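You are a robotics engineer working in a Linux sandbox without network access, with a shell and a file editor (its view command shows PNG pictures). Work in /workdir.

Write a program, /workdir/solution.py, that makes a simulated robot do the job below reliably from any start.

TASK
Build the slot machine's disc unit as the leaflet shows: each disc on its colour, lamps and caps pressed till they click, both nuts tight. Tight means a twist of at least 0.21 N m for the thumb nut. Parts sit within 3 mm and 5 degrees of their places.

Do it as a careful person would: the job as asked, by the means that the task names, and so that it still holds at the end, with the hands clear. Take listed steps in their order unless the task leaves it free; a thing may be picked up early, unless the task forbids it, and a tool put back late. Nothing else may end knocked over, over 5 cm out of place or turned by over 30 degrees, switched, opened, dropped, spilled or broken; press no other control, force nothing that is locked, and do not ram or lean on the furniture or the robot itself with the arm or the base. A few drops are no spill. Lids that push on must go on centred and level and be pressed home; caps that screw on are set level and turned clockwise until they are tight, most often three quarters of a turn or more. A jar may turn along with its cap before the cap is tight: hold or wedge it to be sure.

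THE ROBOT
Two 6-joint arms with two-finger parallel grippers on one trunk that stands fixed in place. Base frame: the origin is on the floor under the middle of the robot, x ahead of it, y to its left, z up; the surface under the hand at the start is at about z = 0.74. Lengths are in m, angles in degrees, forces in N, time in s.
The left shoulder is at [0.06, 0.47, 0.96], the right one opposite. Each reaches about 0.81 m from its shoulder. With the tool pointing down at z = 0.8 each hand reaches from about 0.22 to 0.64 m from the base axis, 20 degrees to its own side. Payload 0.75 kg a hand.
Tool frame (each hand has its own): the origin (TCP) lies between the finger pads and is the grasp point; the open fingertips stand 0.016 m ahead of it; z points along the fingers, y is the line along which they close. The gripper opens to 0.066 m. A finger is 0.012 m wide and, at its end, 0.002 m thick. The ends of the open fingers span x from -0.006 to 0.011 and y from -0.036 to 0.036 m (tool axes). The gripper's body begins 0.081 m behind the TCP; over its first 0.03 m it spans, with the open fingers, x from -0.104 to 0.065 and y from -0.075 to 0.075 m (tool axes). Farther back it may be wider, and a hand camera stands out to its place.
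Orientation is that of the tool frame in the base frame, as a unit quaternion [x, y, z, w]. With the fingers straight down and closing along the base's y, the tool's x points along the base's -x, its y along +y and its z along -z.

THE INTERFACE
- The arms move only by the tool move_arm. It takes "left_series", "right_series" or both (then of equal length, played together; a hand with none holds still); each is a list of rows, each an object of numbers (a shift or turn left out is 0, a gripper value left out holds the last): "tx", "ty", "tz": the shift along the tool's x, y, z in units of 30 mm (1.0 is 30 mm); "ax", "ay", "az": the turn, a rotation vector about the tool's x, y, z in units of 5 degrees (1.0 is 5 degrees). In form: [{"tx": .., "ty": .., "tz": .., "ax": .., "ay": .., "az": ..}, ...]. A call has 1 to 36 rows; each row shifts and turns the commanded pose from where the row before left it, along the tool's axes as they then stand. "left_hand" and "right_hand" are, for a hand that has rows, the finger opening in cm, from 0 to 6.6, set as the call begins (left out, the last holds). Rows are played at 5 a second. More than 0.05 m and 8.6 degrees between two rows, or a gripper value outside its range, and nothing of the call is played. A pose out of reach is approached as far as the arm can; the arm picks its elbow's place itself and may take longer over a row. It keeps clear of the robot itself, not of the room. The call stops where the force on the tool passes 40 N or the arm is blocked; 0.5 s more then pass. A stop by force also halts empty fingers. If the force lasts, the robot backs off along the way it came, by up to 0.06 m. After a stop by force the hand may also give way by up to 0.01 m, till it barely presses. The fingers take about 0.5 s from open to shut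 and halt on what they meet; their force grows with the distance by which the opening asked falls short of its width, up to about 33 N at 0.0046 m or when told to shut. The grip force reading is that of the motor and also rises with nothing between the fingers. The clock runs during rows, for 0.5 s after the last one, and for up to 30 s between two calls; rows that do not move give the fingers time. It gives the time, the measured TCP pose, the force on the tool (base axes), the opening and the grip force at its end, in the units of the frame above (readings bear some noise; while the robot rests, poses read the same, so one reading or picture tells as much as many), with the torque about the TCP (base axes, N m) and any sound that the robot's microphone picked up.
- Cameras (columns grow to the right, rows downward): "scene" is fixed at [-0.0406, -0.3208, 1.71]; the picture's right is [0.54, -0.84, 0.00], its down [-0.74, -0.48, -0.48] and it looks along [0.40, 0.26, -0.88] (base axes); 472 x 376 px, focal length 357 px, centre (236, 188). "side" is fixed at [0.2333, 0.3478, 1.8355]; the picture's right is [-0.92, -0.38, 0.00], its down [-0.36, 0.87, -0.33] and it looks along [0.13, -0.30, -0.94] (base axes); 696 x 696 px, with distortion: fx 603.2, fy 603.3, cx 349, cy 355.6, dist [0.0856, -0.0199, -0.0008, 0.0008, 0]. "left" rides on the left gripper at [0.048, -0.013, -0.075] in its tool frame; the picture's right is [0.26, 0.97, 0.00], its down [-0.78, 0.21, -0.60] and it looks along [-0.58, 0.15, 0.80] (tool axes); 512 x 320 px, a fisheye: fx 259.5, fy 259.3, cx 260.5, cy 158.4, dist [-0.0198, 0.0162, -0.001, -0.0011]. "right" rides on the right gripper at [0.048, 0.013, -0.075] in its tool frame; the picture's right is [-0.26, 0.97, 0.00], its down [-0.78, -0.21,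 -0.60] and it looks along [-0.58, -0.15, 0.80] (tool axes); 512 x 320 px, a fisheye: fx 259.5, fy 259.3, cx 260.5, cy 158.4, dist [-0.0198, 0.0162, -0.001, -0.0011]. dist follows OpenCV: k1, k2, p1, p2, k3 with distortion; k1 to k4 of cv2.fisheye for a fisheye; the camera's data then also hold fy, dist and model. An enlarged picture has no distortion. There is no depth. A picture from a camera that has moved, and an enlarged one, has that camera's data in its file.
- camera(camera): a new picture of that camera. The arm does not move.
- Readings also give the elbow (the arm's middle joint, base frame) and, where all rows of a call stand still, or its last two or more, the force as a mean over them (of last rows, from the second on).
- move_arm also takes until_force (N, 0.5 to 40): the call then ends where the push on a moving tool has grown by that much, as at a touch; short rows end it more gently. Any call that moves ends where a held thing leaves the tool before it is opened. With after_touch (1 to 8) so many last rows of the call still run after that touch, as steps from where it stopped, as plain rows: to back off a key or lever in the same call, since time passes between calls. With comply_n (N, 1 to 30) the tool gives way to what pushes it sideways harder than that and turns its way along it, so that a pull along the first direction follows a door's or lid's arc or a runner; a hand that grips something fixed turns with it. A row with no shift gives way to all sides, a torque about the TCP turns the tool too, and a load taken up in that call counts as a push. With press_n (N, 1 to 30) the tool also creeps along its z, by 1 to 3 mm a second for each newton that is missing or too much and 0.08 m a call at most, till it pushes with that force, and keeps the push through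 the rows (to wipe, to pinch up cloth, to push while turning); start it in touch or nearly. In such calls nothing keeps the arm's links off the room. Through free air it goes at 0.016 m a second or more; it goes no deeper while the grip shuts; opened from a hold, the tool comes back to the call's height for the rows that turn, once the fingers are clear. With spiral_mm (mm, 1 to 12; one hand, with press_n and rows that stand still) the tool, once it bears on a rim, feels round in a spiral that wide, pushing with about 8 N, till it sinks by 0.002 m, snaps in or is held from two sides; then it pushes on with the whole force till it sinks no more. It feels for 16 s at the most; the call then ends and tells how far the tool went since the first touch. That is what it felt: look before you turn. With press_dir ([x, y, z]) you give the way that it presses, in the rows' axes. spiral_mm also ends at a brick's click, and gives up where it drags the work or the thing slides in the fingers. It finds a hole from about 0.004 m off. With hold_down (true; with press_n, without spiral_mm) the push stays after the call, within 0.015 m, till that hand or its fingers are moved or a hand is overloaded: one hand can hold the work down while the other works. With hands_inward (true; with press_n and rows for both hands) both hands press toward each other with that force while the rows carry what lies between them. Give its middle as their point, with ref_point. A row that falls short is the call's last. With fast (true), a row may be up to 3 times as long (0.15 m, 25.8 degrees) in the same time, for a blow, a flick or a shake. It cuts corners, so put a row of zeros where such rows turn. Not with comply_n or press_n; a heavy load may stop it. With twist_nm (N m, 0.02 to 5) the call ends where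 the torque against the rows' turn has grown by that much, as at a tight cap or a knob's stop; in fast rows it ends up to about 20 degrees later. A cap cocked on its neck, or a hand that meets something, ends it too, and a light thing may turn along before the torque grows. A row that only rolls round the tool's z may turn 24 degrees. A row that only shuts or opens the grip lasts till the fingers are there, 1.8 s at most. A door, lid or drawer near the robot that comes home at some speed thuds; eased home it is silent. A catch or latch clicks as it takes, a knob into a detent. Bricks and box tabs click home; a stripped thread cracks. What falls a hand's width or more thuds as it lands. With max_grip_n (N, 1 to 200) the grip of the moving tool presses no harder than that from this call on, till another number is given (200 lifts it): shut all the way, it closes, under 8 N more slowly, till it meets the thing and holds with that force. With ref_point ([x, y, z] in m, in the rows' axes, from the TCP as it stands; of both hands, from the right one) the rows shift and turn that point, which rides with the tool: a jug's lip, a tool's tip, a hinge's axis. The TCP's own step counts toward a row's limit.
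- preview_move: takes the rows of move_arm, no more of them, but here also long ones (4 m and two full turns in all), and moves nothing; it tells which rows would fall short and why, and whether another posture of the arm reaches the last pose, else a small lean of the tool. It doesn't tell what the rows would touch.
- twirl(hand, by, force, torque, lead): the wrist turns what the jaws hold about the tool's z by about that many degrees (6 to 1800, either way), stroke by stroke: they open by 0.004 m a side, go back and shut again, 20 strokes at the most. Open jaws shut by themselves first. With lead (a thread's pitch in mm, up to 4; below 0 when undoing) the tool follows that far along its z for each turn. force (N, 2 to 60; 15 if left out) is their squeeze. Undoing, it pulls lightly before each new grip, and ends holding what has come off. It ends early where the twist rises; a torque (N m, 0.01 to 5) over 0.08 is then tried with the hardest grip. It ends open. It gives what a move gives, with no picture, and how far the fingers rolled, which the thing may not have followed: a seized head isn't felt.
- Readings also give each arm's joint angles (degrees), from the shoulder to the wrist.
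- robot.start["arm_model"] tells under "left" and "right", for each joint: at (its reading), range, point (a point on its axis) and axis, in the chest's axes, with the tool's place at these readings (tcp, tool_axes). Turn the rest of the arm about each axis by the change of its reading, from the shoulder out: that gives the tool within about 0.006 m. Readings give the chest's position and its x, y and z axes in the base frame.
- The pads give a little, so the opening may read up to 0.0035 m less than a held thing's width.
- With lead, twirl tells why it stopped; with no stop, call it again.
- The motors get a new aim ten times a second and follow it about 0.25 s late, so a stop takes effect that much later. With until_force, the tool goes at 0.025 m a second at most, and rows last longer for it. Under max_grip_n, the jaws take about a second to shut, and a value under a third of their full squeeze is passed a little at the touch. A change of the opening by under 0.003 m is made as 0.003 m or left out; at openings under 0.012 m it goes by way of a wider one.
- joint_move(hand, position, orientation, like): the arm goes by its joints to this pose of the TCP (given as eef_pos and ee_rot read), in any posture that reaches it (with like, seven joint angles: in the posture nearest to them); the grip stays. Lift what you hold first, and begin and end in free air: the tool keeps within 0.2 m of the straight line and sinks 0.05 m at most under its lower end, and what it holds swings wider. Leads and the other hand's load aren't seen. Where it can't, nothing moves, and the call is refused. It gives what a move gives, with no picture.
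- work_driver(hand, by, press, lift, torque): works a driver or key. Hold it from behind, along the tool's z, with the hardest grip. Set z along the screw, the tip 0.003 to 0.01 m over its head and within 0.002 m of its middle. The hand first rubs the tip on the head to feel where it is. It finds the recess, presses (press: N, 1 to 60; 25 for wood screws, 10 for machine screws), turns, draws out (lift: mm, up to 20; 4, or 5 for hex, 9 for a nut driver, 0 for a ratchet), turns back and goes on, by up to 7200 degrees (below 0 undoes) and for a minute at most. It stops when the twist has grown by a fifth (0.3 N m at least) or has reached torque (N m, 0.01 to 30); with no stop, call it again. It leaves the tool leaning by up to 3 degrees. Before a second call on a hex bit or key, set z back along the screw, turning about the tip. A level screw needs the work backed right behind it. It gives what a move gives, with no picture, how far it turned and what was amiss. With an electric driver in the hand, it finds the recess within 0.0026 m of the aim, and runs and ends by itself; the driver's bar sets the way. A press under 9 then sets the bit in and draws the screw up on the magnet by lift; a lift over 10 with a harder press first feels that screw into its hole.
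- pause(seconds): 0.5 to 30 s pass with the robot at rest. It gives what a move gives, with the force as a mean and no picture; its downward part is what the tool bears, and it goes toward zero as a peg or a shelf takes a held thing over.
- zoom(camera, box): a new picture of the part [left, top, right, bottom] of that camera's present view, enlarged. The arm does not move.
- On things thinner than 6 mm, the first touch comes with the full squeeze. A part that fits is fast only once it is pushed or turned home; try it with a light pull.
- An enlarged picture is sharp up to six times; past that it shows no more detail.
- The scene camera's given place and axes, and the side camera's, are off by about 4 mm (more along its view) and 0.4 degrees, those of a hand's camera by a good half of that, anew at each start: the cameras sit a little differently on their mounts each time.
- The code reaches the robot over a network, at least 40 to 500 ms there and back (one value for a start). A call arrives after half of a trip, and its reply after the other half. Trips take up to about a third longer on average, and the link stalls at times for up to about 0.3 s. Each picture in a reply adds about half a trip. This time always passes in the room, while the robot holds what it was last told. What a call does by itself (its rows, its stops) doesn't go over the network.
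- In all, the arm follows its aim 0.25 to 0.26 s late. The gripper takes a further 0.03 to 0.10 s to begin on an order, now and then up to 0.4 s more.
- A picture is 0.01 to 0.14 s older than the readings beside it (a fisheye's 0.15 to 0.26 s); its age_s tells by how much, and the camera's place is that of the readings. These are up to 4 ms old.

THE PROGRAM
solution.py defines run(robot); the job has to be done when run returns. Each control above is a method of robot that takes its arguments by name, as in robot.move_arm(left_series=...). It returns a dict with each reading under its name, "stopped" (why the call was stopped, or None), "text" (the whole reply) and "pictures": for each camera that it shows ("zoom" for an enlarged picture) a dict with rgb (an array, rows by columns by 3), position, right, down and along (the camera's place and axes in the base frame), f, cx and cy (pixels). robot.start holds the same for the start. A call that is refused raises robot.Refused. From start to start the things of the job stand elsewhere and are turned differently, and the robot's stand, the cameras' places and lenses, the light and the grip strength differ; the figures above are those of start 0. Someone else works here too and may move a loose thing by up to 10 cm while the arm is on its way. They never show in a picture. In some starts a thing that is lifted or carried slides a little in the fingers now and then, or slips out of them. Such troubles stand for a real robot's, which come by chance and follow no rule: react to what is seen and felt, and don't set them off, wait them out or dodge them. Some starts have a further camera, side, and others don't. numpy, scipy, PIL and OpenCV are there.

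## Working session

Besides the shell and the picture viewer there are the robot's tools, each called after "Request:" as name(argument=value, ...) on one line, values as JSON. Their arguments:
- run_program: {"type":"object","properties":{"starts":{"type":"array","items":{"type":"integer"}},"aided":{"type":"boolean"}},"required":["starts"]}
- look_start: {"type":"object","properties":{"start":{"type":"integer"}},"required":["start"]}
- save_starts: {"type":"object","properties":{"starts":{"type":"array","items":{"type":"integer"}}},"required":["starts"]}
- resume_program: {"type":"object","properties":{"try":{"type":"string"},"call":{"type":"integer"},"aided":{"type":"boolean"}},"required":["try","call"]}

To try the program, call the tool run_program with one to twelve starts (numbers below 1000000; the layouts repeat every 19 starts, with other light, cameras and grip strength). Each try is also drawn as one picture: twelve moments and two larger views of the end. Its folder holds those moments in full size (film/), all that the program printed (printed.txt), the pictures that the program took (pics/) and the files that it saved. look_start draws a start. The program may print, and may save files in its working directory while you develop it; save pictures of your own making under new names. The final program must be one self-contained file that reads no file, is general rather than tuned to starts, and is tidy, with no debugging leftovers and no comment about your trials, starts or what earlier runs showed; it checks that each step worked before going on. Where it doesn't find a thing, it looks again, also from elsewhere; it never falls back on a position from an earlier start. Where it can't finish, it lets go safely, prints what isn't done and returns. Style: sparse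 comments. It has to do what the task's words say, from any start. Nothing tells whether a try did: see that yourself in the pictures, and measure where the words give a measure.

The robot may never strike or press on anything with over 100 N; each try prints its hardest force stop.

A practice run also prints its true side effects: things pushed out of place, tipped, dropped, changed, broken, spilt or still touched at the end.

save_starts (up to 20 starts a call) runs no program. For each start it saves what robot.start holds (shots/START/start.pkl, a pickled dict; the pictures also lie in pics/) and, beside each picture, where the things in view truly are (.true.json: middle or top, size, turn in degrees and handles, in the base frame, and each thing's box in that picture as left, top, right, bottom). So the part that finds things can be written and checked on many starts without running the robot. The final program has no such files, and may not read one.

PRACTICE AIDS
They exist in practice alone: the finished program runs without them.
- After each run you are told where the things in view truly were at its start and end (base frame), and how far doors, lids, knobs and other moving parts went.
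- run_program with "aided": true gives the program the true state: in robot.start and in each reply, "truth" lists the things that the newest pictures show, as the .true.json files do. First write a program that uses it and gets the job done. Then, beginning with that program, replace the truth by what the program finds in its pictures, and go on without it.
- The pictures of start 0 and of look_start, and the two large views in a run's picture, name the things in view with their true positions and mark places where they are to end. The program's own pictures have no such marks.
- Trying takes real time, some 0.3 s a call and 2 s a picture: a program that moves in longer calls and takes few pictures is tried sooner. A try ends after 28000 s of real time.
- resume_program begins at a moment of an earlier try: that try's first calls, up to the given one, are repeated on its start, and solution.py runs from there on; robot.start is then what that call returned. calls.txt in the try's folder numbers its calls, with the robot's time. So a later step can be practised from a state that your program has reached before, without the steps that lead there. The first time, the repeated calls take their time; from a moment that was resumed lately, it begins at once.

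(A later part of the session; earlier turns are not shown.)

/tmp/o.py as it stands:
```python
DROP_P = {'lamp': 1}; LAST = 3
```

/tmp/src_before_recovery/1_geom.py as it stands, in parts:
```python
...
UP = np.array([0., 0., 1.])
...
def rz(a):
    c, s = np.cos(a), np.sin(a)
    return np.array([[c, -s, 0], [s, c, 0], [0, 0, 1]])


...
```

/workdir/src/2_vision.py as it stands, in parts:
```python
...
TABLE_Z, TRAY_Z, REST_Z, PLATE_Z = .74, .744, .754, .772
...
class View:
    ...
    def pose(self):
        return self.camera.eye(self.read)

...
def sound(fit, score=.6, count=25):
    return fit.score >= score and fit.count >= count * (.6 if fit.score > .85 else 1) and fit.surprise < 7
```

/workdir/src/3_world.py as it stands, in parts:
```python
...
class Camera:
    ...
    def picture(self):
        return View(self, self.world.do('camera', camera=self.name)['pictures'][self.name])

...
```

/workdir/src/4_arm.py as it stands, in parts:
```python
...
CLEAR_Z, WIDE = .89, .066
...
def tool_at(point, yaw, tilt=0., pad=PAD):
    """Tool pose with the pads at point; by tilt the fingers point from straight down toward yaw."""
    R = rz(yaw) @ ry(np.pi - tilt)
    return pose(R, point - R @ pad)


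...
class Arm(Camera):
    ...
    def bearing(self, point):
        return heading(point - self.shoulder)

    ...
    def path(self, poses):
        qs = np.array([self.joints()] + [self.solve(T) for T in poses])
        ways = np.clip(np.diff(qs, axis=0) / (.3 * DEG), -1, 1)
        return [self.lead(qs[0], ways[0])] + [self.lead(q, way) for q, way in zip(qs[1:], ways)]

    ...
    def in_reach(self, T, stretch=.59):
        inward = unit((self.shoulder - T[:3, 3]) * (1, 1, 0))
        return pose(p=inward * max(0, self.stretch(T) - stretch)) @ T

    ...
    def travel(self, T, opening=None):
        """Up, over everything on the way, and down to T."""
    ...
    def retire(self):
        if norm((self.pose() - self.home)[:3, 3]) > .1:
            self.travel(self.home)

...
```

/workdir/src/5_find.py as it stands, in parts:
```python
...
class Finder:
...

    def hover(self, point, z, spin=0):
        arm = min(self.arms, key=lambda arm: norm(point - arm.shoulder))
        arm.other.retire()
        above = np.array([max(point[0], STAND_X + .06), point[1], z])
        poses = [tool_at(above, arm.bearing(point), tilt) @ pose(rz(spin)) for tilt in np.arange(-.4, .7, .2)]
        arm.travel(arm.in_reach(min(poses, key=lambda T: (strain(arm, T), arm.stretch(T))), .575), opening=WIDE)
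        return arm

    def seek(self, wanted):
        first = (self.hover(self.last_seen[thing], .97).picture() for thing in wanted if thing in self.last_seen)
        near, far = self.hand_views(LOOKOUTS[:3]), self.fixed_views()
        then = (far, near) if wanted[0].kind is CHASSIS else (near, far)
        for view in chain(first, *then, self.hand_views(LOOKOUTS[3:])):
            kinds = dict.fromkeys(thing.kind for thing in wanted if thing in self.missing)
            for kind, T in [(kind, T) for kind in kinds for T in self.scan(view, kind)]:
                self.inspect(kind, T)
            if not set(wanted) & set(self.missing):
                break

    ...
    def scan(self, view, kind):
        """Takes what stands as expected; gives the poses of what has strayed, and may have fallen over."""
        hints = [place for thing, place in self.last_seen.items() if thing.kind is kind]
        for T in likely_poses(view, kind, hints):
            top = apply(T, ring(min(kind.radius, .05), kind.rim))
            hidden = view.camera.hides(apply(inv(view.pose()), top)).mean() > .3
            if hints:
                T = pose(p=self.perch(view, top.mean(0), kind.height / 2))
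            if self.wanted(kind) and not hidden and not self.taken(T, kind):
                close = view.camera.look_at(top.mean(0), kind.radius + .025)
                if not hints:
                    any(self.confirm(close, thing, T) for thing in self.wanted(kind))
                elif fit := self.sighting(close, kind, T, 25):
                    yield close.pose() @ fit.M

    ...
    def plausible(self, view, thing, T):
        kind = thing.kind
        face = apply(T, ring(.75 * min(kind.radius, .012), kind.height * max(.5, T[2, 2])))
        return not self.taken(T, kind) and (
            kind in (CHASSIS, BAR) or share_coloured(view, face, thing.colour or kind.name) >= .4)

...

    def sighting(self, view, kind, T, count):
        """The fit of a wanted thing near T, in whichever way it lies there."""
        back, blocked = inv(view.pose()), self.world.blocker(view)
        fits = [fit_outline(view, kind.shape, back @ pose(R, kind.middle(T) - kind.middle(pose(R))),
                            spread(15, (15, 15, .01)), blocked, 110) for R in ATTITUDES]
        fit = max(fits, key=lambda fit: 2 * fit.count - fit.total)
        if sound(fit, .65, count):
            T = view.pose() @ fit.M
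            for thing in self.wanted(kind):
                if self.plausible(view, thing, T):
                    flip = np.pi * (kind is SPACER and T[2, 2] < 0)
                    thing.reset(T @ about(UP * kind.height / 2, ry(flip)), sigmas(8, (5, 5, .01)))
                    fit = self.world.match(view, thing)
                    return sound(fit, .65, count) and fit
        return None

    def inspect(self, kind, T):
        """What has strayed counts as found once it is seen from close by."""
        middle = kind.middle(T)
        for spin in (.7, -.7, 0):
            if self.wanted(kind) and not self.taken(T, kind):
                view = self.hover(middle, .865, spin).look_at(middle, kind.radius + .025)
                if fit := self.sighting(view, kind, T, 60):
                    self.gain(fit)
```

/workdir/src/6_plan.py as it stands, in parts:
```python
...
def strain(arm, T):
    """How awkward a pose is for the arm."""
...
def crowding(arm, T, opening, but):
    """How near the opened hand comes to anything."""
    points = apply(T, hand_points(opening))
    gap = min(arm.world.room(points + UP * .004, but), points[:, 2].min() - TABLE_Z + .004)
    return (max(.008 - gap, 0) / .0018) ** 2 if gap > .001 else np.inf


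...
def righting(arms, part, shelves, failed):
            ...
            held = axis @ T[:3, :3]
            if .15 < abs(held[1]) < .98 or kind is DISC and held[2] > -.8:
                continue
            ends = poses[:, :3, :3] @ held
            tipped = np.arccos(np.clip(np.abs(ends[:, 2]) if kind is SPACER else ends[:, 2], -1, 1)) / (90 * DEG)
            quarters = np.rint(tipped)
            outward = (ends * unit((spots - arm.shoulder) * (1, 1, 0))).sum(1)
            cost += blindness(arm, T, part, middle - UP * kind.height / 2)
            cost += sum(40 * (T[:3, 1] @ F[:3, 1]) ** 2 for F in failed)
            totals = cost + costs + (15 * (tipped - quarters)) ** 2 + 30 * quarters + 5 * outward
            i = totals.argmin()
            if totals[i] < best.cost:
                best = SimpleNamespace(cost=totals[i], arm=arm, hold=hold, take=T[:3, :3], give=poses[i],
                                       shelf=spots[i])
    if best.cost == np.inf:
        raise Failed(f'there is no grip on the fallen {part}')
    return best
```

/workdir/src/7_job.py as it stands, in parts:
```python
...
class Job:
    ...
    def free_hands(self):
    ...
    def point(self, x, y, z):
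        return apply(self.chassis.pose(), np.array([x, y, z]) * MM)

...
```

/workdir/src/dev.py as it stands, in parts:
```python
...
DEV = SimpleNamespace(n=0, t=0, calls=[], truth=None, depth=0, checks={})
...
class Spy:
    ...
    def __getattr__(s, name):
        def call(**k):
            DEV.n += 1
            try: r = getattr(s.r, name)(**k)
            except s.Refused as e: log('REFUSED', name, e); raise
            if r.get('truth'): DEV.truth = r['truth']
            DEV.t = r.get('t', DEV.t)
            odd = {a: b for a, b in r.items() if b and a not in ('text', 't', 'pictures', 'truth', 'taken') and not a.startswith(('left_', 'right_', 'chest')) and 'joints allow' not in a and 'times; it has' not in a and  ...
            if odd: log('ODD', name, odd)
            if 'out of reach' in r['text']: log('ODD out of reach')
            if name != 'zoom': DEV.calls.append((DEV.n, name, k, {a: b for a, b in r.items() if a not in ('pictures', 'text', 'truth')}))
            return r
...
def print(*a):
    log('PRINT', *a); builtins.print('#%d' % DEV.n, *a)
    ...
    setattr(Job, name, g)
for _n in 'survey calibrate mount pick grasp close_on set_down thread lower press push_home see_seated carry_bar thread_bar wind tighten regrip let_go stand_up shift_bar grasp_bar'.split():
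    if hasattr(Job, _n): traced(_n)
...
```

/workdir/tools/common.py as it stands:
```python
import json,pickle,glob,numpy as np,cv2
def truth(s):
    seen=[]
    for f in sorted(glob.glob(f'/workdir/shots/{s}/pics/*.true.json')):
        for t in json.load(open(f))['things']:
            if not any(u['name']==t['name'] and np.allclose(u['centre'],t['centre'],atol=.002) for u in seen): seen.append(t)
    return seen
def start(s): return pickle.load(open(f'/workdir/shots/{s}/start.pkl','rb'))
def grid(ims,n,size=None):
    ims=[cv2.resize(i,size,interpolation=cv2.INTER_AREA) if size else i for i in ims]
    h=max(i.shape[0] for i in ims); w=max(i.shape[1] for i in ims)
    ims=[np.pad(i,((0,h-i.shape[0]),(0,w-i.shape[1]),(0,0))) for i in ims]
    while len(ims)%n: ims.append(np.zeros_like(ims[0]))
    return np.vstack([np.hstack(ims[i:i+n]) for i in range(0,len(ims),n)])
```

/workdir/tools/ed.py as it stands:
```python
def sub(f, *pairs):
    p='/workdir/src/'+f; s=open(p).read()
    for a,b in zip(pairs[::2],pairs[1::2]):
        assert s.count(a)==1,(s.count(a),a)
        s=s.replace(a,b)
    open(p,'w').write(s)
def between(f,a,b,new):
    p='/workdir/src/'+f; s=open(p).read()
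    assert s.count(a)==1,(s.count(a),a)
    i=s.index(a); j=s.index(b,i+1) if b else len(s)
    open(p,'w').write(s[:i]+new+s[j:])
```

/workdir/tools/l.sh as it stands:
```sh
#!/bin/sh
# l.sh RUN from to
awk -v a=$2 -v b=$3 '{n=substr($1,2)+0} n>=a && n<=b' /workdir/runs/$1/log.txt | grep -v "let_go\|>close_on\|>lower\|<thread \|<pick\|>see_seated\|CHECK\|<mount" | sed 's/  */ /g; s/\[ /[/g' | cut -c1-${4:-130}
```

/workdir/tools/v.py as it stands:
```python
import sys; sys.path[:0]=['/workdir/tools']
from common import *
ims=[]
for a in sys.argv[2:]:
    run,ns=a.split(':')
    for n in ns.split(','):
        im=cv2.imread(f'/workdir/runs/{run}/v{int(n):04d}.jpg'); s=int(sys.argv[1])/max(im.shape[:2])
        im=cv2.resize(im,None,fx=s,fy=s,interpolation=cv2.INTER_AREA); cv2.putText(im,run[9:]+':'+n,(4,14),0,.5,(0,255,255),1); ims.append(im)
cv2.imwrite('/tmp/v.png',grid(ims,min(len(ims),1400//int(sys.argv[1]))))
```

Request:
run_program(starts=[250,251,252,253], aided=true)

```text
start 250: the program ran to its end; ended at 2552 s after 1939 calls; force stops 0; side effects: none; picture: runs/029_start250/film.png
truly, at the start (base frame, m): disc chassis middle [0.478, 0.107, 0.781], turned -110.0 degrees; fruit disc middle [0.564, 0.575, 0.755], turned -168.0 degrees; fruit disc middle [0.465, 0.412, 0.755], turned -60.0 degrees; fruit disc middle [0.708, 0.343, 0.755], turned -34.0 degrees; window bar middle [0.303, 0.116, 0.757], turned -101.0 degrees; spacer middle [0.312, -0.181, 0.758], turned -93.0 degrees; spacer middle [0.307, -0.285, 0.758], turned -93.0 degrees; lamp middle [0.412, -0.186, 0.753], turned -93.0 degrees; hub cap middle [0.362, -0.184, 0.752], turned -93.0 degrees; lamp middle [0.409, -0.238, 0.753], turned -93.0 degrees;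 hub cap middle [0.359, -0.235, 0.752], turned -93.0 degrees; lamp middle [0.407, -0.29, 0.753], turned -93.0 degrees; hub cap middle [0.357, -0.287, 0.752], turned -93.0 degrees; thumb nut middle [0.262, -0.179, 0.751], turned -93.0 degrees; thumb nut middle [0.257, -0.283, 0.751], turned -93.0 degrees; wooden rest middle [0.303, 0.116, 0.747], turned -101.0 degrees
truly, at the end (base frame, m): disc chassis middle [0.478, 0.107, 0.781], turned -110.0 degrees; fruit disc middle [0.564, 0.575, 0.755], turned -168.0 degrees; fruit disc middle [0.465, 0.412, 0.755], turned -60.0 degrees; fruit disc middle [0.708, 0.343, 0.755], turned -34.0 degrees; window bar middle [0.309, 0.11, 0.757], turned -100.0 degrees; spacer middle [0.312, -0.181, 0.758], turned -93.0 degrees; spacer middle [0.308, -0.285, 0.758], turned -93.0 degrees; lamp middle [0.371, 0.196, 0.747], turned -132.0 degrees; hub cap middle [0.362, -0.183, 0.752], turned -93.0 degrees; lamp middle [0.449, 0.118, 0.783], turned -114.0 degrees; hub cap middle [0.36, -0.235, 0.752], turned -93.0 degrees; lamp middle [0.487, 0.221, 0.783], turned -49.0 degrees; hub cap middle [0.358, -0.287, 0.752], turned -93.0 degrees; thumb nut middle [0.262, -0.179, 0.751], turned -93.0 degrees; thumb nut middle [0.258, -0.283, 0.751], turned -93.0 degrees; parts tray middle [0.335, -0.234, 0.746], turned -93.0 degrees
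#89 Trouble: test drop
#211 Trouble: test drop
#778 Trouble: the lamp does not stay upright
#995 Trouble: the lamp does not stay upright
#1186 Trouble: the lamp does not stay upright
#1375 Trouble: the lamp does not stay upright
#1566 Trouble: the lamp does not stay upright
#1753 Trouble: the lamp does not stay upright
#1938 Trouble: the lamp does not stay upright
#1939 FAILED SEATS [2]

start 251: the program ran to its end; ended at 654 s after 421 calls; force stops 0; side effects: none; picture: runs/029_start251/film.png
truly, at the start (base frame, m): disc chassis middle [0.495, -0.019, 0.781], turned -96.0 degrees; fruit disc middle [0.425, 0.4, 0.755], turned -100.0 degrees; fruit disc middle [0.373, 0.257, 0.755], turned -66.0 degrees; fruit disc middle [0.616, 0.385, 0.755], turned -153.0 degrees; window bar middle [0.3, -0.04, 0.757], turned -101.0 degrees; spacer middle [0.406, -0.341, 0.758], turned -107.0 degrees; spacer middle [0.375, -0.441, 0.758], turned -107.0 degrees; lamp middle [0.501, -0.371, 0.753], turned -107.0 degrees; hub cap middle [0.453, -0.356, 0.752], turned -107.0 degrees; lamp middle [0.486, -0.421, 0.753], turned -107.0 degrees; hub cap middle [0.438, -0.406, 0.752], turned -107.0 degrees; lamp middle [0.47, -0.471, 0.753], turned -107.0 degrees; hub cap middle [0.422, -0.456, 0.752], turned -107.0 degrees; thumb nut middle [0.358, -0.326, 0.751], turned -107.0 degrees; thumb nut middle [0.327, -0.426, 0.751], turned -107.0 degrees; wooden rest middle [0.3, -0.04, 0.747], turned -101.0 degrees
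truly, at the end (base frame, m): disc chassis middle [0.495, -0.019, 0.781], turned -96.0 degrees; fruit disc middle [0.425, 0.4, 0.755], turned -100.0 degrees; fruit disc middle [0.373, 0.257, 0.755], turned -66.0 degrees; fruit disc middle [0.616, 0.385, 0.755], turned -153.0 degrees; window bar middle [0.3, -0.04, 0.757], turned -101.0 degrees; spacer middle [0.406, -0.341, 0.758], turned -107.0 degrees; spacer middle [0.375, -0.441, 0.758], turned -107.0 degrees; lamp middle [0.453, -0.125, 0.783], turned -127.0 degrees; hub cap middle [0.453, -0.356, 0.752], turned -107.0 degrees; lamp middle [0.464, -0.016, 0.783], turned -6.0 degrees; hub cap middle [0.438, -0.406, 0.752], turned -107.0 degrees; lamp middle [0.476, 0.094, 0.783], turned -26.0 degrees; hub cap middle [0.422, -0.455, 0.752], turned -107.0 degrees; thumb nut middle [0.358, -0.326, 0.751], turned -107.0 degrees; thumb nut middle [0.327, -0.426, 0.751], turned -107.0 degrees; parts tray middle [0.414, -0.398, 0.746], turned -107.0 degrees
#68 Trouble: test drop
#218 Trouble: test drop
#346 Trouble: test drop
#420 FAILED SEATS []

start 252: the program ran to its end; ended at 6623 s after 4271 calls; force stops 0; side effects: none; picture: runs/029_start252/film.png
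truly, at the start (base frame, m): disc chassis middle [0.414, 0.052, 0.781], turned -100.0 degrees; fruit disc middle [0.36, 0.477, 0.755], turned -115.0 degrees; fruit disc middle [0.459, 0.383, 0.755], turned -73.0 degrees; fruit disc middle [0.65, 0.367, 0.755], turned -138.0 degrees; window bar middle [0.258, 0.042, 0.757], turned -107.0 degrees; spacer middle [0.416, -0.246, 0.758], turned -89.0 degrees; spacer middle [0.418, -0.35, 0.758], turned -89.0 degrees; lamp middle [0.516, -0.244, 0.753], turned -89.0 degrees; hub cap middle [0.466, -0.245, 0.752], turned -89.0 degrees; lamp middle [0.517, -0.296, 0.753], turned -89.0 degrees; hub cap middle [0.467, -0.297, 0.752], turned -89.0 degrees; lamp middle [0.518, -0.348, 0.753], turned -89.0 degrees; hub cap middle [0.468, -0.349, 0.752], turned -89.0 degrees; thumb nut middle [0.366, -0.247, 0.751], turned -89.0 degrees; thumb nut middle [0.368, -0.351, 0.751], turned -89.0 degrees; wooden rest middle [0.258, 0.042, 0.747], turned -107.0 degrees
truly, at the end (base frame, m): disc chassis middle [0.414, 0.052, 0.781], turned -100.0 degrees; fruit disc middle [0.36, 0.477, 0.755], turned -115.0 degrees; fruit disc middle [0.459, 0.383, 0.755], turned -73.0 degrees; fruit disc middle [0.65, 0.367, 0.755], turned -138.0 degrees; window bar middle [0.268, 0.03, 0.757], turned -107.0 degrees; spacer middle [0.417, -0.246, 0.758], turned -89.0 degrees; spacer middle [0.419, -0.35, 0.758], turned -89.0 degrees; lamp middle [0.519, -0.243, 0.753], turned -88.0 degrees; hub cap middle [0.467, -0.245, 0.752], turned -89.0 degrees; lamp middle [0.54, -0.295, 0.751], turned -113.0 degrees; hub cap middle [0.468, -0.297, 0.752], turned -89.0 degrees; lamp middle [0.227, -0.119, 0.769], turned -81.0 degrees; hub cap middle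 [0.469, -0.349, 0.752], turned -89.0 degrees; thumb nut middle [0.367, -0.247, 0.751], turned -89.0 degrees; thumb nut middle [0.369, -0.351, 0.751], turned -89.0 degrees; parts tray middle [0.443, -0.297, 0.746], turned -89.0 degrees
#91 Trouble: test drop
#378 Trouble: the lamp does not stay upright
#650 Trouble: the lamp does not stay upright
#910 Trouble: the lamp does not stay upright
#1157 Trouble: the lamp does not stay upright
#1405 Trouble: the lamp does not stay upright
#1628 Trouble: the lamp does not stay upright
#1832 Trouble: the lamp does not stay upright
#2046 Trouble: the lamp does not stay upright
#2255 Trouble: the lamp does not stay upright
#2451 Trouble: the lamp does not stay upright
#2656 Trouble: the lamp does not stay upright
#2730 Trouble: the lamp is not where it was
#2945 Trouble: the lamp does not stay upright
#3144 Trouble: the lamp does not stay upright
#3333 Trouble: the lamp does not stay upright
#3538 Trouble: the lamp does not stay upright
#3736 Trouble: the lamp does not stay upright
#3943 Trouble: the lamp does not stay upright
#4156 Trouble: the lamp does not stay upright
#4268 Trouble: test drop
#4271 FAILED SEATS [0, 1, 2]

start 253: the program ran to its end; ended at 3156 s after 1824 calls; force stops 0; side effects: none; picture: runs/029_start253/film.png
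truly, at the start (base frame, m): disc chassis middle [0.472, -0.058, 0.781], turned -83.0 degrees; fruit disc middle [0.248, 0.373, 0.755], turned -151.0 degrees; fruit disc middle [0.267, 0.222, 0.755], turned -55.0 degrees; fruit disc middle [0.545, 0.363, 0.755], turned -132.0 degrees; window bar middle [0.311, -0.106, 0.757], turned -77.0 degrees; spacer middle [0.5, -0.361, 0.758], turned -90.0 degrees; spacer middle [0.5, -0.465, 0.758], turned -90.0 degrees; lamp middle [0.6, -0.361, 0.753], turned -90.0 degrees; hub cap middle [0.55, -0.361, 0.752], turned -90.0 degrees; lamp middle [0.6, -0.413, 0.753], turned -90.0 degrees; hub cap middle [0.55, -0.413, 0.752], turned -90.0 degrees; lamp middle [0.6, -0.465, 0.753], turned -90.0 degrees; hub cap middle [0.55, -0.465, 0.752], turned -90.0 degrees; thumb nut middle [0.45, -0.361, 0.751], turned -90.0 degrees; thumb nut middle [0.45, -0.465, 0.751], turned -90.0 degrees; wooden rest middle [0.311, -0.106, 0.747], turned -77.0 degrees
truly, at the end (base frame, m): disc chassis middle [0.472, -0.058, 0.781], turned -83.0 degrees; fruit disc middle [0.248, 0.373, 0.755], turned -151.0 degrees; fruit disc middle [0.267, 0.222, 0.755], turned -55.0 degrees; fruit disc middle [0.545, 0.363, 0.755], turned -132.0 degrees; window bar middle [0.311, -0.106, 0.757], turned -77.0 degrees; spacer middle [0.505, -0.361, 0.758], turned -91.0 degrees; spacer middle [0.503, -0.465, 0.758], turned -91.0 degrees; lamp middle [0.429, 0.048, 0.783], turned 169.0 degrees; hub cap middle [0.555, -0.362, 0.752], turned -91.0 degrees; lamp middle [0.441, -0.061, 0.783], turned -51.0 degrees; hub cap middle [0.554, -0.414, 0.752], turned -91.0 degrees; lamp middle [0.423, -0.144, 0.747], turned -117.0 degrees; hub cap middle [0.553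, -0.466, 0.752], turned -91.0 degrees; thumb nut middle [0.455, -0.36, 0.751], turned -91.0 degrees; thumb nut middle [0.453, -0.464, 0.751], turned -91.0 degrees; parts tray middle [0.529, -0.413, 0.746], turned -91.0 degrees
#63 Trouble: test drop
#110 Trouble: the lamp is not where it was
#152 Trouble: something is in the way of the right hand
#261 Trouble: test drop
#448 Trouble: test drop
#898 Trouble: no lamp is to be seen
#1104 Trouble: no lamp is to be seen
#1318 Trouble: no lamp is to be seen
#1550 Trouble: no lamp is to be seen
#1781 Trouble: no lamp is to be seen
#1823 Trouble: the lamp is not where it was
#1824 FAILED SEATS [2]
```

```bash
cd /workdir; for s in 250 251 252 253; do grep "RIGHT\|DROP" runs/029_start$s/log.txt | head -8 | sed 's/  */ /g; s/\[ /[/g; s/ t[0-9]* / /; s/\.[0-9]\b//g; s/RIGHT lamp//' | cut -c1-140; echo; done
```

```text
#89 DROP lamp [318 23. 779]
#115  [339 71 747] cost 22 right tilts 30 -45 y0 -> 15 [289 48. 759] err [-0 1 1. ] z 0.747 tilt 89/90 cpu2
#211 DROP lamp [428 -38 815]
#554  [395 -47 780] cost 25 right tilts 0 0 y1 -> 90 [275 -30 759] err [-0 0 0] z 0.780 tilt 90/90 cpu3
#603  [278 -22 766] cost 25 right tilts 0 0 y1 -> 90 [411 -184. 744] err [-0 0 -0] z 0.767 tilt 89/90 cpu3
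#630  [417 -177 752. ] cost 25 right tilts 0 0 y1 -> 90 [275 -30 759] err [-0 1 1. ] z 0.751 tilt 89/90 cpu3
#677  [279 -21 767] cost 25 right tilts 0 0 y1 -> 90 [411 -184. 744] err [-1 0 0] z 0.767 tilt 89/90 cpu3
#704  [416 -178 751] cost 25 right tilts 0 0 y1 -> 90 [275 -30. 759] err [-0 1 0] z 0.751 tilt 89/90 cpu3

#68 DROP lamp [465 -82 800]
#125  [460 -85 780] cost 14 right tilts -25 55 y0 -> 10 [271 -184 760. ] err [-1 3. 0] z 0.780 tilt 90/90 cpu3
#218 DROP lamp [470 -136 853. ]
#278  [385 -154. 748] cost 19 right tilts -35 50 y0 -> 5 [269 -185 759] err [-2 1. 1] z 0.747 tilt 89/90 cpu3
#346 DROP lamp [344 -157 786]
#360  [334 -98 747] cost 11 right tilts -35 45 y0 -> 9 [469 -468 744. ] err [-3. 1 0] z 0.747 tilt 89/90 cpu3

#91 DROP lamp [322 67 781]
#107  [307 7 747] cost 25 left tilts 0 0 y1 -> 90 [239 -25 760. ] err [3 0 0] z 0.747 tilt 89/90 cpu2
#146  [243 -34 768] cost 25 right tilts 0 0 y1 -> 91 [288 -12 740. ] err [3 -0 1. ] z 0.767 tilt 90/90 cpu2
#193  [292 -5. 748] cost 25 left tilts 0 0 y1 -> 90 [240 -24 760. ] err [3 -0 1] z 0.747 tilt 89/90 cpu2
#230  [243. -33 768. ] cost 25 right tilts 0 0 y1 -> 90 [288 -12 740. ] err [3. -0 0] z 0.767 tilt 90/90 cpu2
#277  [290 -5 748. ] cost 25 left tilts 0 0 y1 -> 90 [240 -25 760. ] err [3 0 1. ] z 0.747 tilt 89/90 cpu2
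#314  [244 -33 767] cost 25 right tilts 0 0 y1 -> 90 [288. -12 740. ] err [3 1 0] z 0.767 tilt 90/90 cpu2
#379  [292 -6 748] cost 25 left tilts 0 0 y1 -> 90 [241. -25 759] err [2 -0 1] z 0.747 tilt 89/90 cpu2

#63 DROP lamp [570. -296 781]
#108  [476. -278 758] cost 37 right tilts 45 -35 y0 -> 100 [322 -171 760. ] err [-3. 2 0] z 0.749 tilt 179/180 cpu3
#146  [408 -297 758] cost 42 right tilts -35 50 y0 -> 95 [340 -249 760. ] err [-3 2 0] z 0.749 tilt 179/180 cpu3
#154  [408 -298 758] cost 72 right tilts -35 50 y0 -> 95 [340 -250 760. ] err [-3 1 0] z 0.749 tilt 179/180 cpu2
#185  [344 -241 768] cost 10 right tilts -45 40 y0 -> 5 [597 -358. 743] err [-2 2 1] z 0.767 tilt 90/90 cpu3
#261 DROP lamp [581 -397 780. ]
#270  [603 -369 761] cost 37 right tilts 45 -35 y0 -> 100 [323 -172 760. ] err [-1 3 -0] z 0.753 tilt 179/180 cpu3
#311  [331 -162 768] cost 25 right tilts 0 0 y1 -> 90 [601 -463 743] err [-2 2 1] z 0.767 tilt 90/90 cpu2
```

```bash
cd /workdir && sh tools/l.sh 029_start250 211 554 100 | grep "^#[0-9]* t[0-9]* >mount\|PRINT" | head; sh tools/l.sh 029_start253 108 112 110;  sh tools/l.sh 029_start253 146 165 110 | head -12; sh tools/l.sh 029_start253 448 448; sh tools/l.sh 029_start253 1782 1823 140 | head; awk '$1>211 && $1<470 {print $3}' runs/029_start250/calls.txt | cut -c1-6 | sort | uniq -c; awk '$1>211 && $1<280 && $3~/camera/ {printf $1" "}' runs/029_start250/calls.txt
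```

```text
#211 t300 PRINT Trouble: test drop
#214 t307 >mount the lamp at +0 
#448 t597 >mount the lamp at +110 
#108 t183 fit lamp 0.99 n191 s0.0 [-0. -0. 0. 0. 0. 0.] err [-3. 2.9 0.3] z 0.749 tilt 179.8/180
#108 t183 >stand_up lamp
#108 t183 <stand_up 
#108 t183 >stand_up lamp
#108 t183 <stand_up 
#108 t183 >stand_up lamp
#108 t183 RIGHT lamp [476. -278.1 758.3] cost 37 right tilts 45 -35 y0 -> 100 [322.7 -171.9 760. ] err [-3. 2.
#108 t183 >grasp right lamp T [3.5 0. 13.5] 0.009
#110 t194 fit lamp 0.15 n29 s2.3 [-1.1 -1.1 1.9 0.2 0. 0.1] err [62. 21.7 -1.5] z 0.749 tilt 179.7/160
#110 t194 fit lamp 0.17 n33 s3.6 [-10. -4.3 -1.5 3.6 -3. 0. ] err [71.5 18. 1.8] z 0.749 tilt 175.3/160
#110 t194 PRINT Trouble: the lamp is not where it was
#111 t201 >mount the lamp at -110 
#146 t258 fit lamp 0.99 n184 s0.0 [0. 0. -0. -0. -0. 0.] err [-3.4 2.3 0.6] z 0.749 tilt 179.8/180
#146 t258 >stand_up lamp
#146 t258 <stand_up 
#146 t258 >stand_up lamp
#146 t258 <stand_up 
#146 t258 >stand_up lamp
#146 t258 RIGHT lamp [408.6 -297.7 758.6] cost 42 right tilts -35 50 y0 -> 95 [340.5 -249.9 760. ] err [-3.4 2
#146 t258 >grasp right lamp T [3.5 0. 13.5] 0.009
#149 t272 fit lamp 0.98 n177 s1.1 [-0.5 -0.4 0.3 -0.2 -0.2 0. ] err [-2.9 1.9 0.2] z 0.749 tilt 180.0/180
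#152 t277 PRINT Trouble: something is in the way of the right hand
#154 t288 >mount the lamp at -110 
#154 t288 >stand_up lamp
#448 t778 DROP lamp [358.3 -178.3 780.5]
#448 t778 PRINT Trouble: test drop
#1782 t3074 >mount the lamp at +110 
#1815 t3114 fit lamp 0.74 n35 s0.5 [-0.1 1.5 1.8 1.9 -0.5 -0. ] err [-137.5 153.8 6.4] z 0.783 tilt 34.3/0
#1821 t3136 fit lamp 0.67 n109 s0.0 [0. 0. -0.1 -0.1 0.1 -0. ] err [-151.9 154.5 9.2] z 0.783 tilt 168.1/0
#1821 t3136 >stand_up lamp
#1821 t3136 RIGHT lamp [275.4 203.4 801. ] cost 35 left tilts 55 -20 y0 -> 95 [273.9 42.2 760. ] err [-151.9 154.5 9.2] z 0.783 tilt 168.1/0
#1821 t3136 >grasp left lamp T [3.5 0. 13.5] 0.009
#1823 t3147 fit lamp 0.18 n32 s4.7 [-1.2 -0.1 3.7 -0.1 -0.3 0. ] err [-150. 154.1 5.8] z 0.783 tilt 167.9/0
#1823 t3147 fit lamp 0.38 n62 s2.8 [2.2 1.5 6. -2.9 -15. 0. ] err [-150.7 155.9 3.5] z 0.783 tilt 154.3/0
#1823 t3147 PRINT Trouble: the lamp is not where it was
    258 s
```

```bash
cd /workdir && sed -n 215,216p runs/029_start250/calls.txt | cut -c1-100; awk '$1>211 && $1<554 && /camera/ && !/zoom/ {printf $1" "}' runs/029_start250/calls.txt; echo; awk '$1>448 && $1<520 && /camera/ && !/zoom/ {printf $1" "}' runs/029_start253/calls.txt; sh tools/l.sh 029_start250 214 554 120 | grep -v stand_up
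```

```text
215 310.9 s move_arm
216 311.1 s camera
216 235 246 248 256 265 275 339 350 352 364 371 381 384 396 450 462 472 475 482 490 499 
453 462 474 478 486 504 519 #214 t307 >mount the lamp at +0 
#221 t311 fit lamp 0.56 n22 s0.2 [-0.7 0.7 -0.2 -0.5 -0.4 0. ] err [240.2 97.2 -19.6] z 0.783 tilt 154.0/0
#223 t311 fit lamp 0.47 n36 s2.7 [-13.2 -3.5 6.7 2.3 9.8 -0. ] err [174. 104.2 -3.2] z 0.783 tilt 50.8/0
#225 t311 fit lamp 0.73 n45 s2.1 [10.5 14.3 -12. -1.2 -0.4 0. ] err [420.3 -2.2 -45.4] z 0.780 tilt 79.9/90
#244 t338 fit lamp 0.57 n29 s0.3 [0.5 -1.5 1.3 -0.9 -0.1 0. ] err [68.4 317.8 -21.5] z 0.783 tilt 15.3/0
#279 t386 fit lamp 1.00 n47 s0.8 [11.9 8. -13.5 -0.3 0.4 -0. ] err [-2.6 1.9 0.5] z 0.783 tilt 0.0/0
#281 t386 fit lamp 0.80 n37 s0.2 [5.8 -2.8 0.1 0.1 0.3 0. ] err [227.2 93.4 -6.5] z 0.783 tilt 141.6/0
#283 t386 fit lamp 0.68 n34 s0.1 [0.2 0.2 -0.3 0.1 -0.3 -0. ] err [-64.8 207.3 -9.9] z 0.783 tilt 35.2/0
#300 t420 fit lamp 1.00 n42 s0.8 [-11.7 -7.7 -13.4 0.5 -0.7 -0. ] err [-1.4 2.7 -0.8] z 0.783 tilt 0.2/0
#305 t420 fit lamp 0.69 n18 s1.4 [-2.3 -1.4 -2.8 -6.3 3.3 0. ] err [2.1 2.9 -4.9] z 0.780 tilt 20.0/90
#306 t420 fit lamp 1.00 n47 s0.8 [11.9 7.9 -13.5 -0.4 0.6 -0. ] err [-2.2 2.1 0.1] z 0.783 tilt 0.2/0
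#308 t420 fit lamp 0.63 n17 s0.6 [11.3 5.2 3.8 1.8 -0.6 0. ] err [223.1 87.5 -21.3] z 0.783 tilt 157.4/0
#313 t420 fit lamp 0.76 n31 s0.6 [4.6 1. 6.7 0. -1.4 0. ] err [4.1 -31. -22.4] z 0.780 tilt 18.5/90
#372 t505 fit lamp 0.60 n44 s0.4 [2.7 -0.3 3.2 -0.2 -0.9 0. ] err [52. 301.6 -8.6] z 0.783 tilt 17.0/0
#386 t523 fit lamp 0.62 n50 s0.5 [1.4 -2.1 -3.9 -0. 2.4 -0. ] err [-54.1 -30.8 -0.9] z 0.783 tilt 159.1/0
#397 t536 >pick right lamp 0.698
#397 t536 >grasp right lamp T [3.5 0. 11.5] 0.011
#399 t543 fit lamp 0.97 n146 s0.4 [-0. 0.3 -0.1 -0. -0. 0. ] err [-0.3 1.9 -0.2] z 0.753 tilt 0.0/0
#405 t549 approach 2 True [-0.1 -0.1 -0. ]
#407 t550 fit lamp 0.96 n137 s1.3 [0.3 0.2 0.3 0.1 -0.1 0. ] err [-0. 2. 0.2] z 0.753 tilt 0.1/0
#409 t554 <close_on r w14.1 g25 F[-2.3 0.1 -0.6] Mz0.01 h-27.9
#410 t556 <grasp r w14.1 g25 F[4.5 2.1 -5.7] Mz0.01 h0.9
#410 t556 >thread right the lamp at +0 
#412 t561 fit lamp 0.93 n52 s1.2 [1.2 -0.3 -0. -0.1 -0.6 -0. ] err [-1.8 1.9 -0.6] z 0.853 tilt 1.0/0
#412 t561 fit chassis 0.96 n430 s1.3 [0.1 -0.5 0.3 -0.1 0. -0. ] err [-1.4 1.6 0.2] z 0.781 tilt 0.1/0
#424 t572 approach 4 True [-0. 0.7 0.4]
#425 t572 fit lamp 0.99 n77 s0.8 [-0.1 0.3 0.5 0.3 0.3 0. ] err [-1.7 1. -0.4] z 0.794 tilt 0.4/0
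#425 t572 fit chassis 0.80 n366 s2.0 [-0. -0.3 0.5 0. 0. -0. ] err [-1.4 1.6 0.5] z 0.781 tilt 0.1/0
#428 t575 approach 1 True [0.1 -0.1 -0.7]
#429 t575 fit lamp 0.99 n77 s0.5 [0.2 -0.3 -0.2 -0.2 -0.1 0. ] err [-1.9 0.8 -0.1] z 0.792 tilt 0.3/0
#429 t575 fit chassis 0.79 n344 s1.1 [0.1 0.2 0.2 0. -0. -0. ] err [-1.3 1.4 0.2] z 0.781 tilt 0.1/0
#431 t577 <lower r w14.1 g25 F[-2.2 -1.8 4.4] Mz0.04 h3.2
#431 t577 >press right the lamp at +0 (8, np.float64(13.860000000000001))
#432 t578 bear 8 [-1.8 -3.4 11. ] [0.1 0. -0.2]
#433 t579 bear 14 [1.4 1.8 16.9] [0.1 -0. -0.3]
#433 t579 <press r w14.1 g25 F[1.4 1.8 16.9] Mz-0.04 h2.7
#434 t580 ODD joint_move {'heard': 'snap'}
#437 t583 fit chassis 0.33 n174 s3.9 [-2.9 0.2 0.1 -0. 0. 0.1] err [-0.1 4.1 0.1] z 0.781 tilt 0.1/0
#437 t583 fit chassis 0.36 n188 s2.2 [-6.2 2.6 0.3 -0. 0.1 0.8] err [3.3 6.4 0.3] z 0.781 tilt 0.1/0
#437 t583 fit lamp 0.92 n100 s4.4 [-2.5 -0.3 3.6 -0.2 0.5 -0. ] err [-1.2 3.5 4.3] z 0.783 tilt 0.5/0
#437 t583 <see_seated 4.38 
#437 t583 >push_home right the lamp at +0 
#439 t587 fit chassis 0.87 n421 s2.6 [1.3 -0.2 0.4 -0. -0. -0. ] err [-1.7 1.5 0.4] z 0.781 tilt 0.1/0
#439 t587 fit lamp 0.28 n30 s2.7 [1.1 0.3 1.2 -0.3 -0.9 -0. ] err [-1.8 1.3 5.9] z 0.783 tilt 0.5/0
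#439 t587 fit lamp 0.95 n103 s1.6 [1.3 0.3 -4.6 0.1 -0.6 -0. ] err [-2. 1.2 -0. ] z 0.783 tilt 0.1/0
#439 t587 <see_seated -0.124 
#443 t592 approach 1 True [-0.3 -0.5 -0.5]
#444 t593 >press right the lamp at +0 (12, 17, 21, 25, 28, 31)
#444 t593 <press 
#447 t597 <push_home 
#448 t597 fit chassis 0.90 n444 s1.5 [0.1 -0.2 0.2 -0. -0. -0. ] err [-1.7 1.6 0.3] z 0.781 tilt 0.1/0
#448 t597 fit lamp 0.95 n104 s0.2 [-0.2 0.1 -0.1 -0. 0. -0. ] err [-2. 1.4 -0.1] z 0.783 tilt 0.0/0
#448 t597 <see_seated -0.244 
#448 t597 >mount the lamp at +110 
#454 t600 fit lamp 0.49 n36 s2.9 [-8.6 -28.2 -0.3 -1.7 -4.6 -0. ] err [167. 110. -12.6] z 0.783 tilt 83.9/0
#506 t657 fit lamp 0.74 n35 s0.1 [3.6 -1.7 0.1 0.1 -0.2 0. ] err [226.8 92.5 -6. ] z 0.783 tilt 141.7/0
#507 t657 fit lamp 0.71 n34 s0.8 [-16.9 11.6 7. -0.9 0.6 -0. ] err [-81.6 179.1 -3.2] z 0.783 tilt 29.3/0
#509 t657 fit lamp 0.67 n28 s0.5 [-1.3 -9.6 -12.9 -0.4 -0.1 0. ] err [95.5 323.9 -22.2] z 0.783 tilt 38.5/0
#530 t703 fit lamp 1.00 n28 s0.5 [8. 5.4 -9.2 -0.2 0.6 0. ] err [-6.1 -0.9 4.6] z 0.783 tilt 0.3/0
#533 t703 fit lamp 0.75 n39 s0.4 [-6. -5.5 -0.1 0.2 -0.5 -0. ] err [-35.4 -11.9 41.1] z 0.780 tilt 90.0/90
#543 t725 fit lamp 0.93 n25 s0.1 [0.2 0.3 0.1 0.1 0.7 -0. ] err [1. 1.8 -2.2] z 0.780 tilt 108.2/90
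#544 t725 fit lamp 0.91 n32 s0.1 [3.2 1.7 0. -0. -0.1 -0. ] err [133.8 55.1 -37.9] z 0.780 tilt 131.1/90
#548 t725 fit lamp nothing 2
#550 t725 fit lamp 0.70 n32 s0.8 [6.4 -2.4 8.5 -1.1 -3.1 0. ] err [-35.1 136.5 -0.7] z 0.783 tilt 16.5/0
#554 t740 fit lamp 0.92 n118 s0.0 [-0. -0. 0. -0. 0. 0.] err [-0.3 0.9 0.6] z 0.780 tilt 90.0/90
#554 t740 RIGHT lamp [395.5 -47.4 780.6] cost 25 right tilts 0 0 y1 -> 90 [275.1 -30.8 759.9] err [-0.3 0.9 0.6] z 0.780
#554 t740 >grasp right lamp T [3.5 0. 13.5] 0.009
```

```bash
cd /workdir && python3 tools/v.py 460 029_start250:216,235,554 029_start253:453,462,474
```

```text
(no output)
```

View /tmp/v.png

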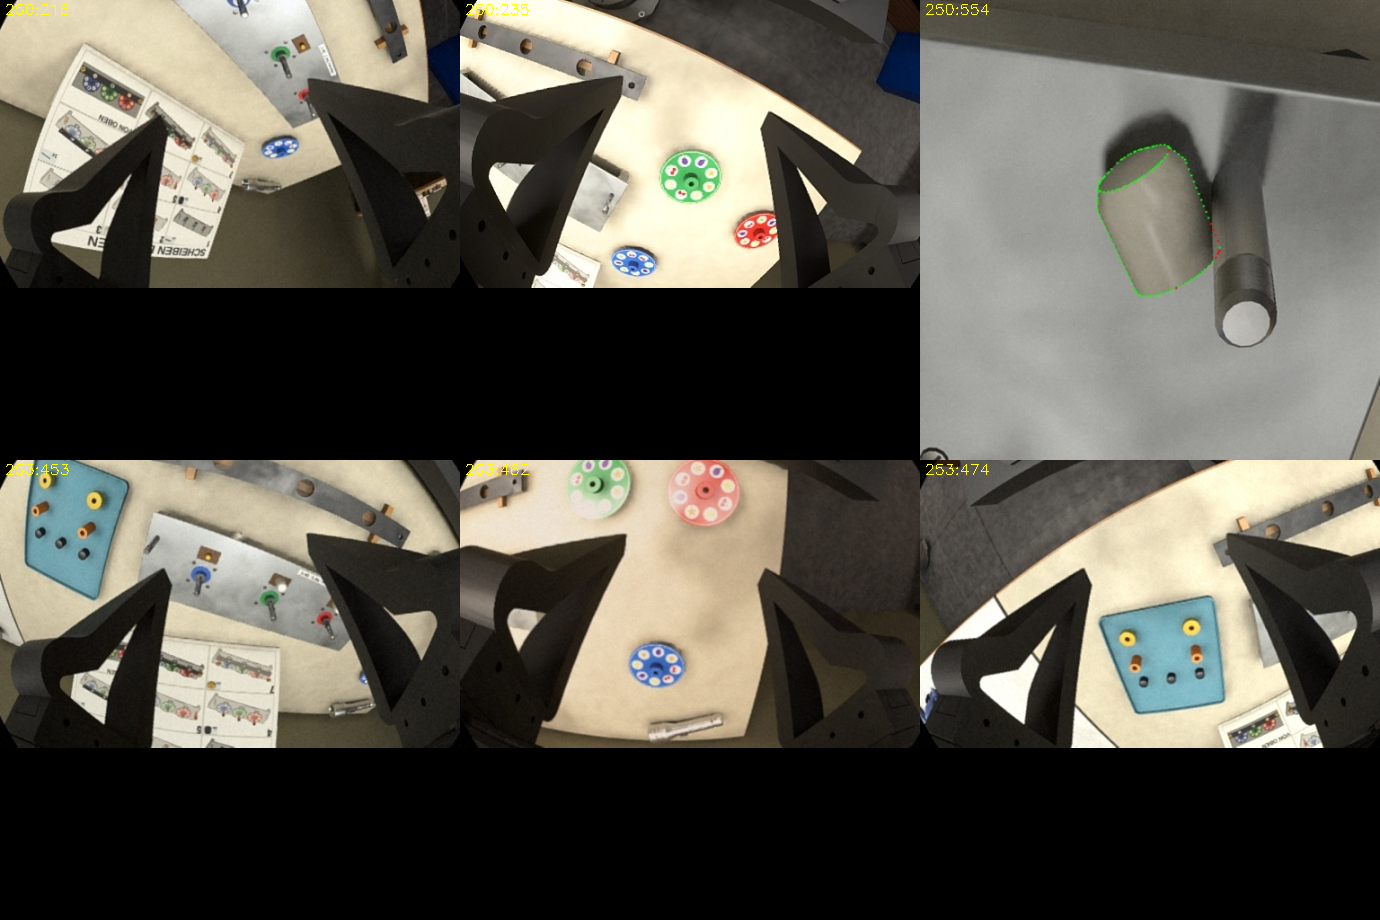

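```bash
cd /workdir && python3 - <<'E'
import sys; sys.path.insert(0,'tools')
from ed import *
between('5_find.py','    def hover(','        near, far = ','''    def hover(self, point, distance, spin):
        """Brings the nearer hand's camera over a point."""
        arm = min(self.arms, key=lambda arm: norm(point - arm.shoulder))
        arm.other.retire()
        back = pose(rz(spin)) @ pose(p=(.3 * distance - .03, 0, -distance))
        poses = [arm.in_reach(tool_at(point, arm.bearing(point), tilt) @ back) for tilt in np.arange(-.4, .7, .2)]
        arm.travel(min(poses, key=lambda T: strain(arm, T) + crowding(arm, T, WIDE, None)), opening=WIDE)
        return arm

    def seek(self, wanted):
        first = (self.hover(self.last_seen[thing] * (1, 1, 0) + UP * TRAY_Z, .21, spin).picture()
                 for thing, spin in product(wanted, (0, 1.5, -1.5)) if thing in self.last_seen)
''')
sub('5_find.py',"self.hover(middle, .865, spin)","self.hover(middle, .115, spin)",
"self.sighting(close, kind, T, 25)","self.sighting(close, kind, T, .68, 25)",
"self.sighting(view, kind, T, 60)","self.sighting(view, kind, T, .74, 60)",
"def sighting(self, view, kind, T, count)","def sighting(self, view, kind, T, score, count)",
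"if sound(fit, .65, count):","if sound(fit, score - .1, count):",
"return sound(fit, .65, count) and fit","return sound(fit, score, count) and self.plausible(view, thing, view.pose() @ fit.M) and fit")
sub('6_plan.py',"(15 * (tipped - quarters)) ** 2 + 30 * quarters + 5 * outward","(11 * (tipped - quarters)) ** 4 + 100 * quarters + 10 * outward",
"sum(40 * (T","sum(80 * (T")
sub('dev.py',"            DEV.n += 1\n","            DEV.n += 1\n            if DEV.n > globals().get('MOST_CALLS', 3500): raise RuntimeError('too many calls')\n",
" let_go stand_up "," let_go ")
E
cat >> tools/x_drop2.py <<'E'
_att = Job.attempt
def attempt(self, step, *a):
    global MOST_CALLS
    MOST_CALLS = DEV.n + 450
    try: return _att(self, step, *a)
    except RuntimeError: print('GAVE UP'); MOST_CALLS += 100; self.free_hands(); return False
    finally: MOST_CALLS = DEV.n + 100
Job.attempt = attempt
def _run(robot):
    job = Job(robot); bad = []
    if job.attempt(job.survey):
        for i, seat in enumerate(job.seats[:LAST]):
            if seat.kind not in [job.seats[j].kind for j in bad] and not job.attempt(job.mount, seat): bad.append(i)
            if bad and bad[-1] > 8: break
    job.free_hands(); print('FAILED SEATS', bad)
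E
echo "DROP_P = {'lamp': .3, 'disc': .3, 'cap': .5, 'spacer': .7, 'nut': 1}; LAST = 14" > /tmp/o.py; ./build.sh src/dev.py tools/x_drop2.py /tmp/o.py
```

```text
(no output)
```

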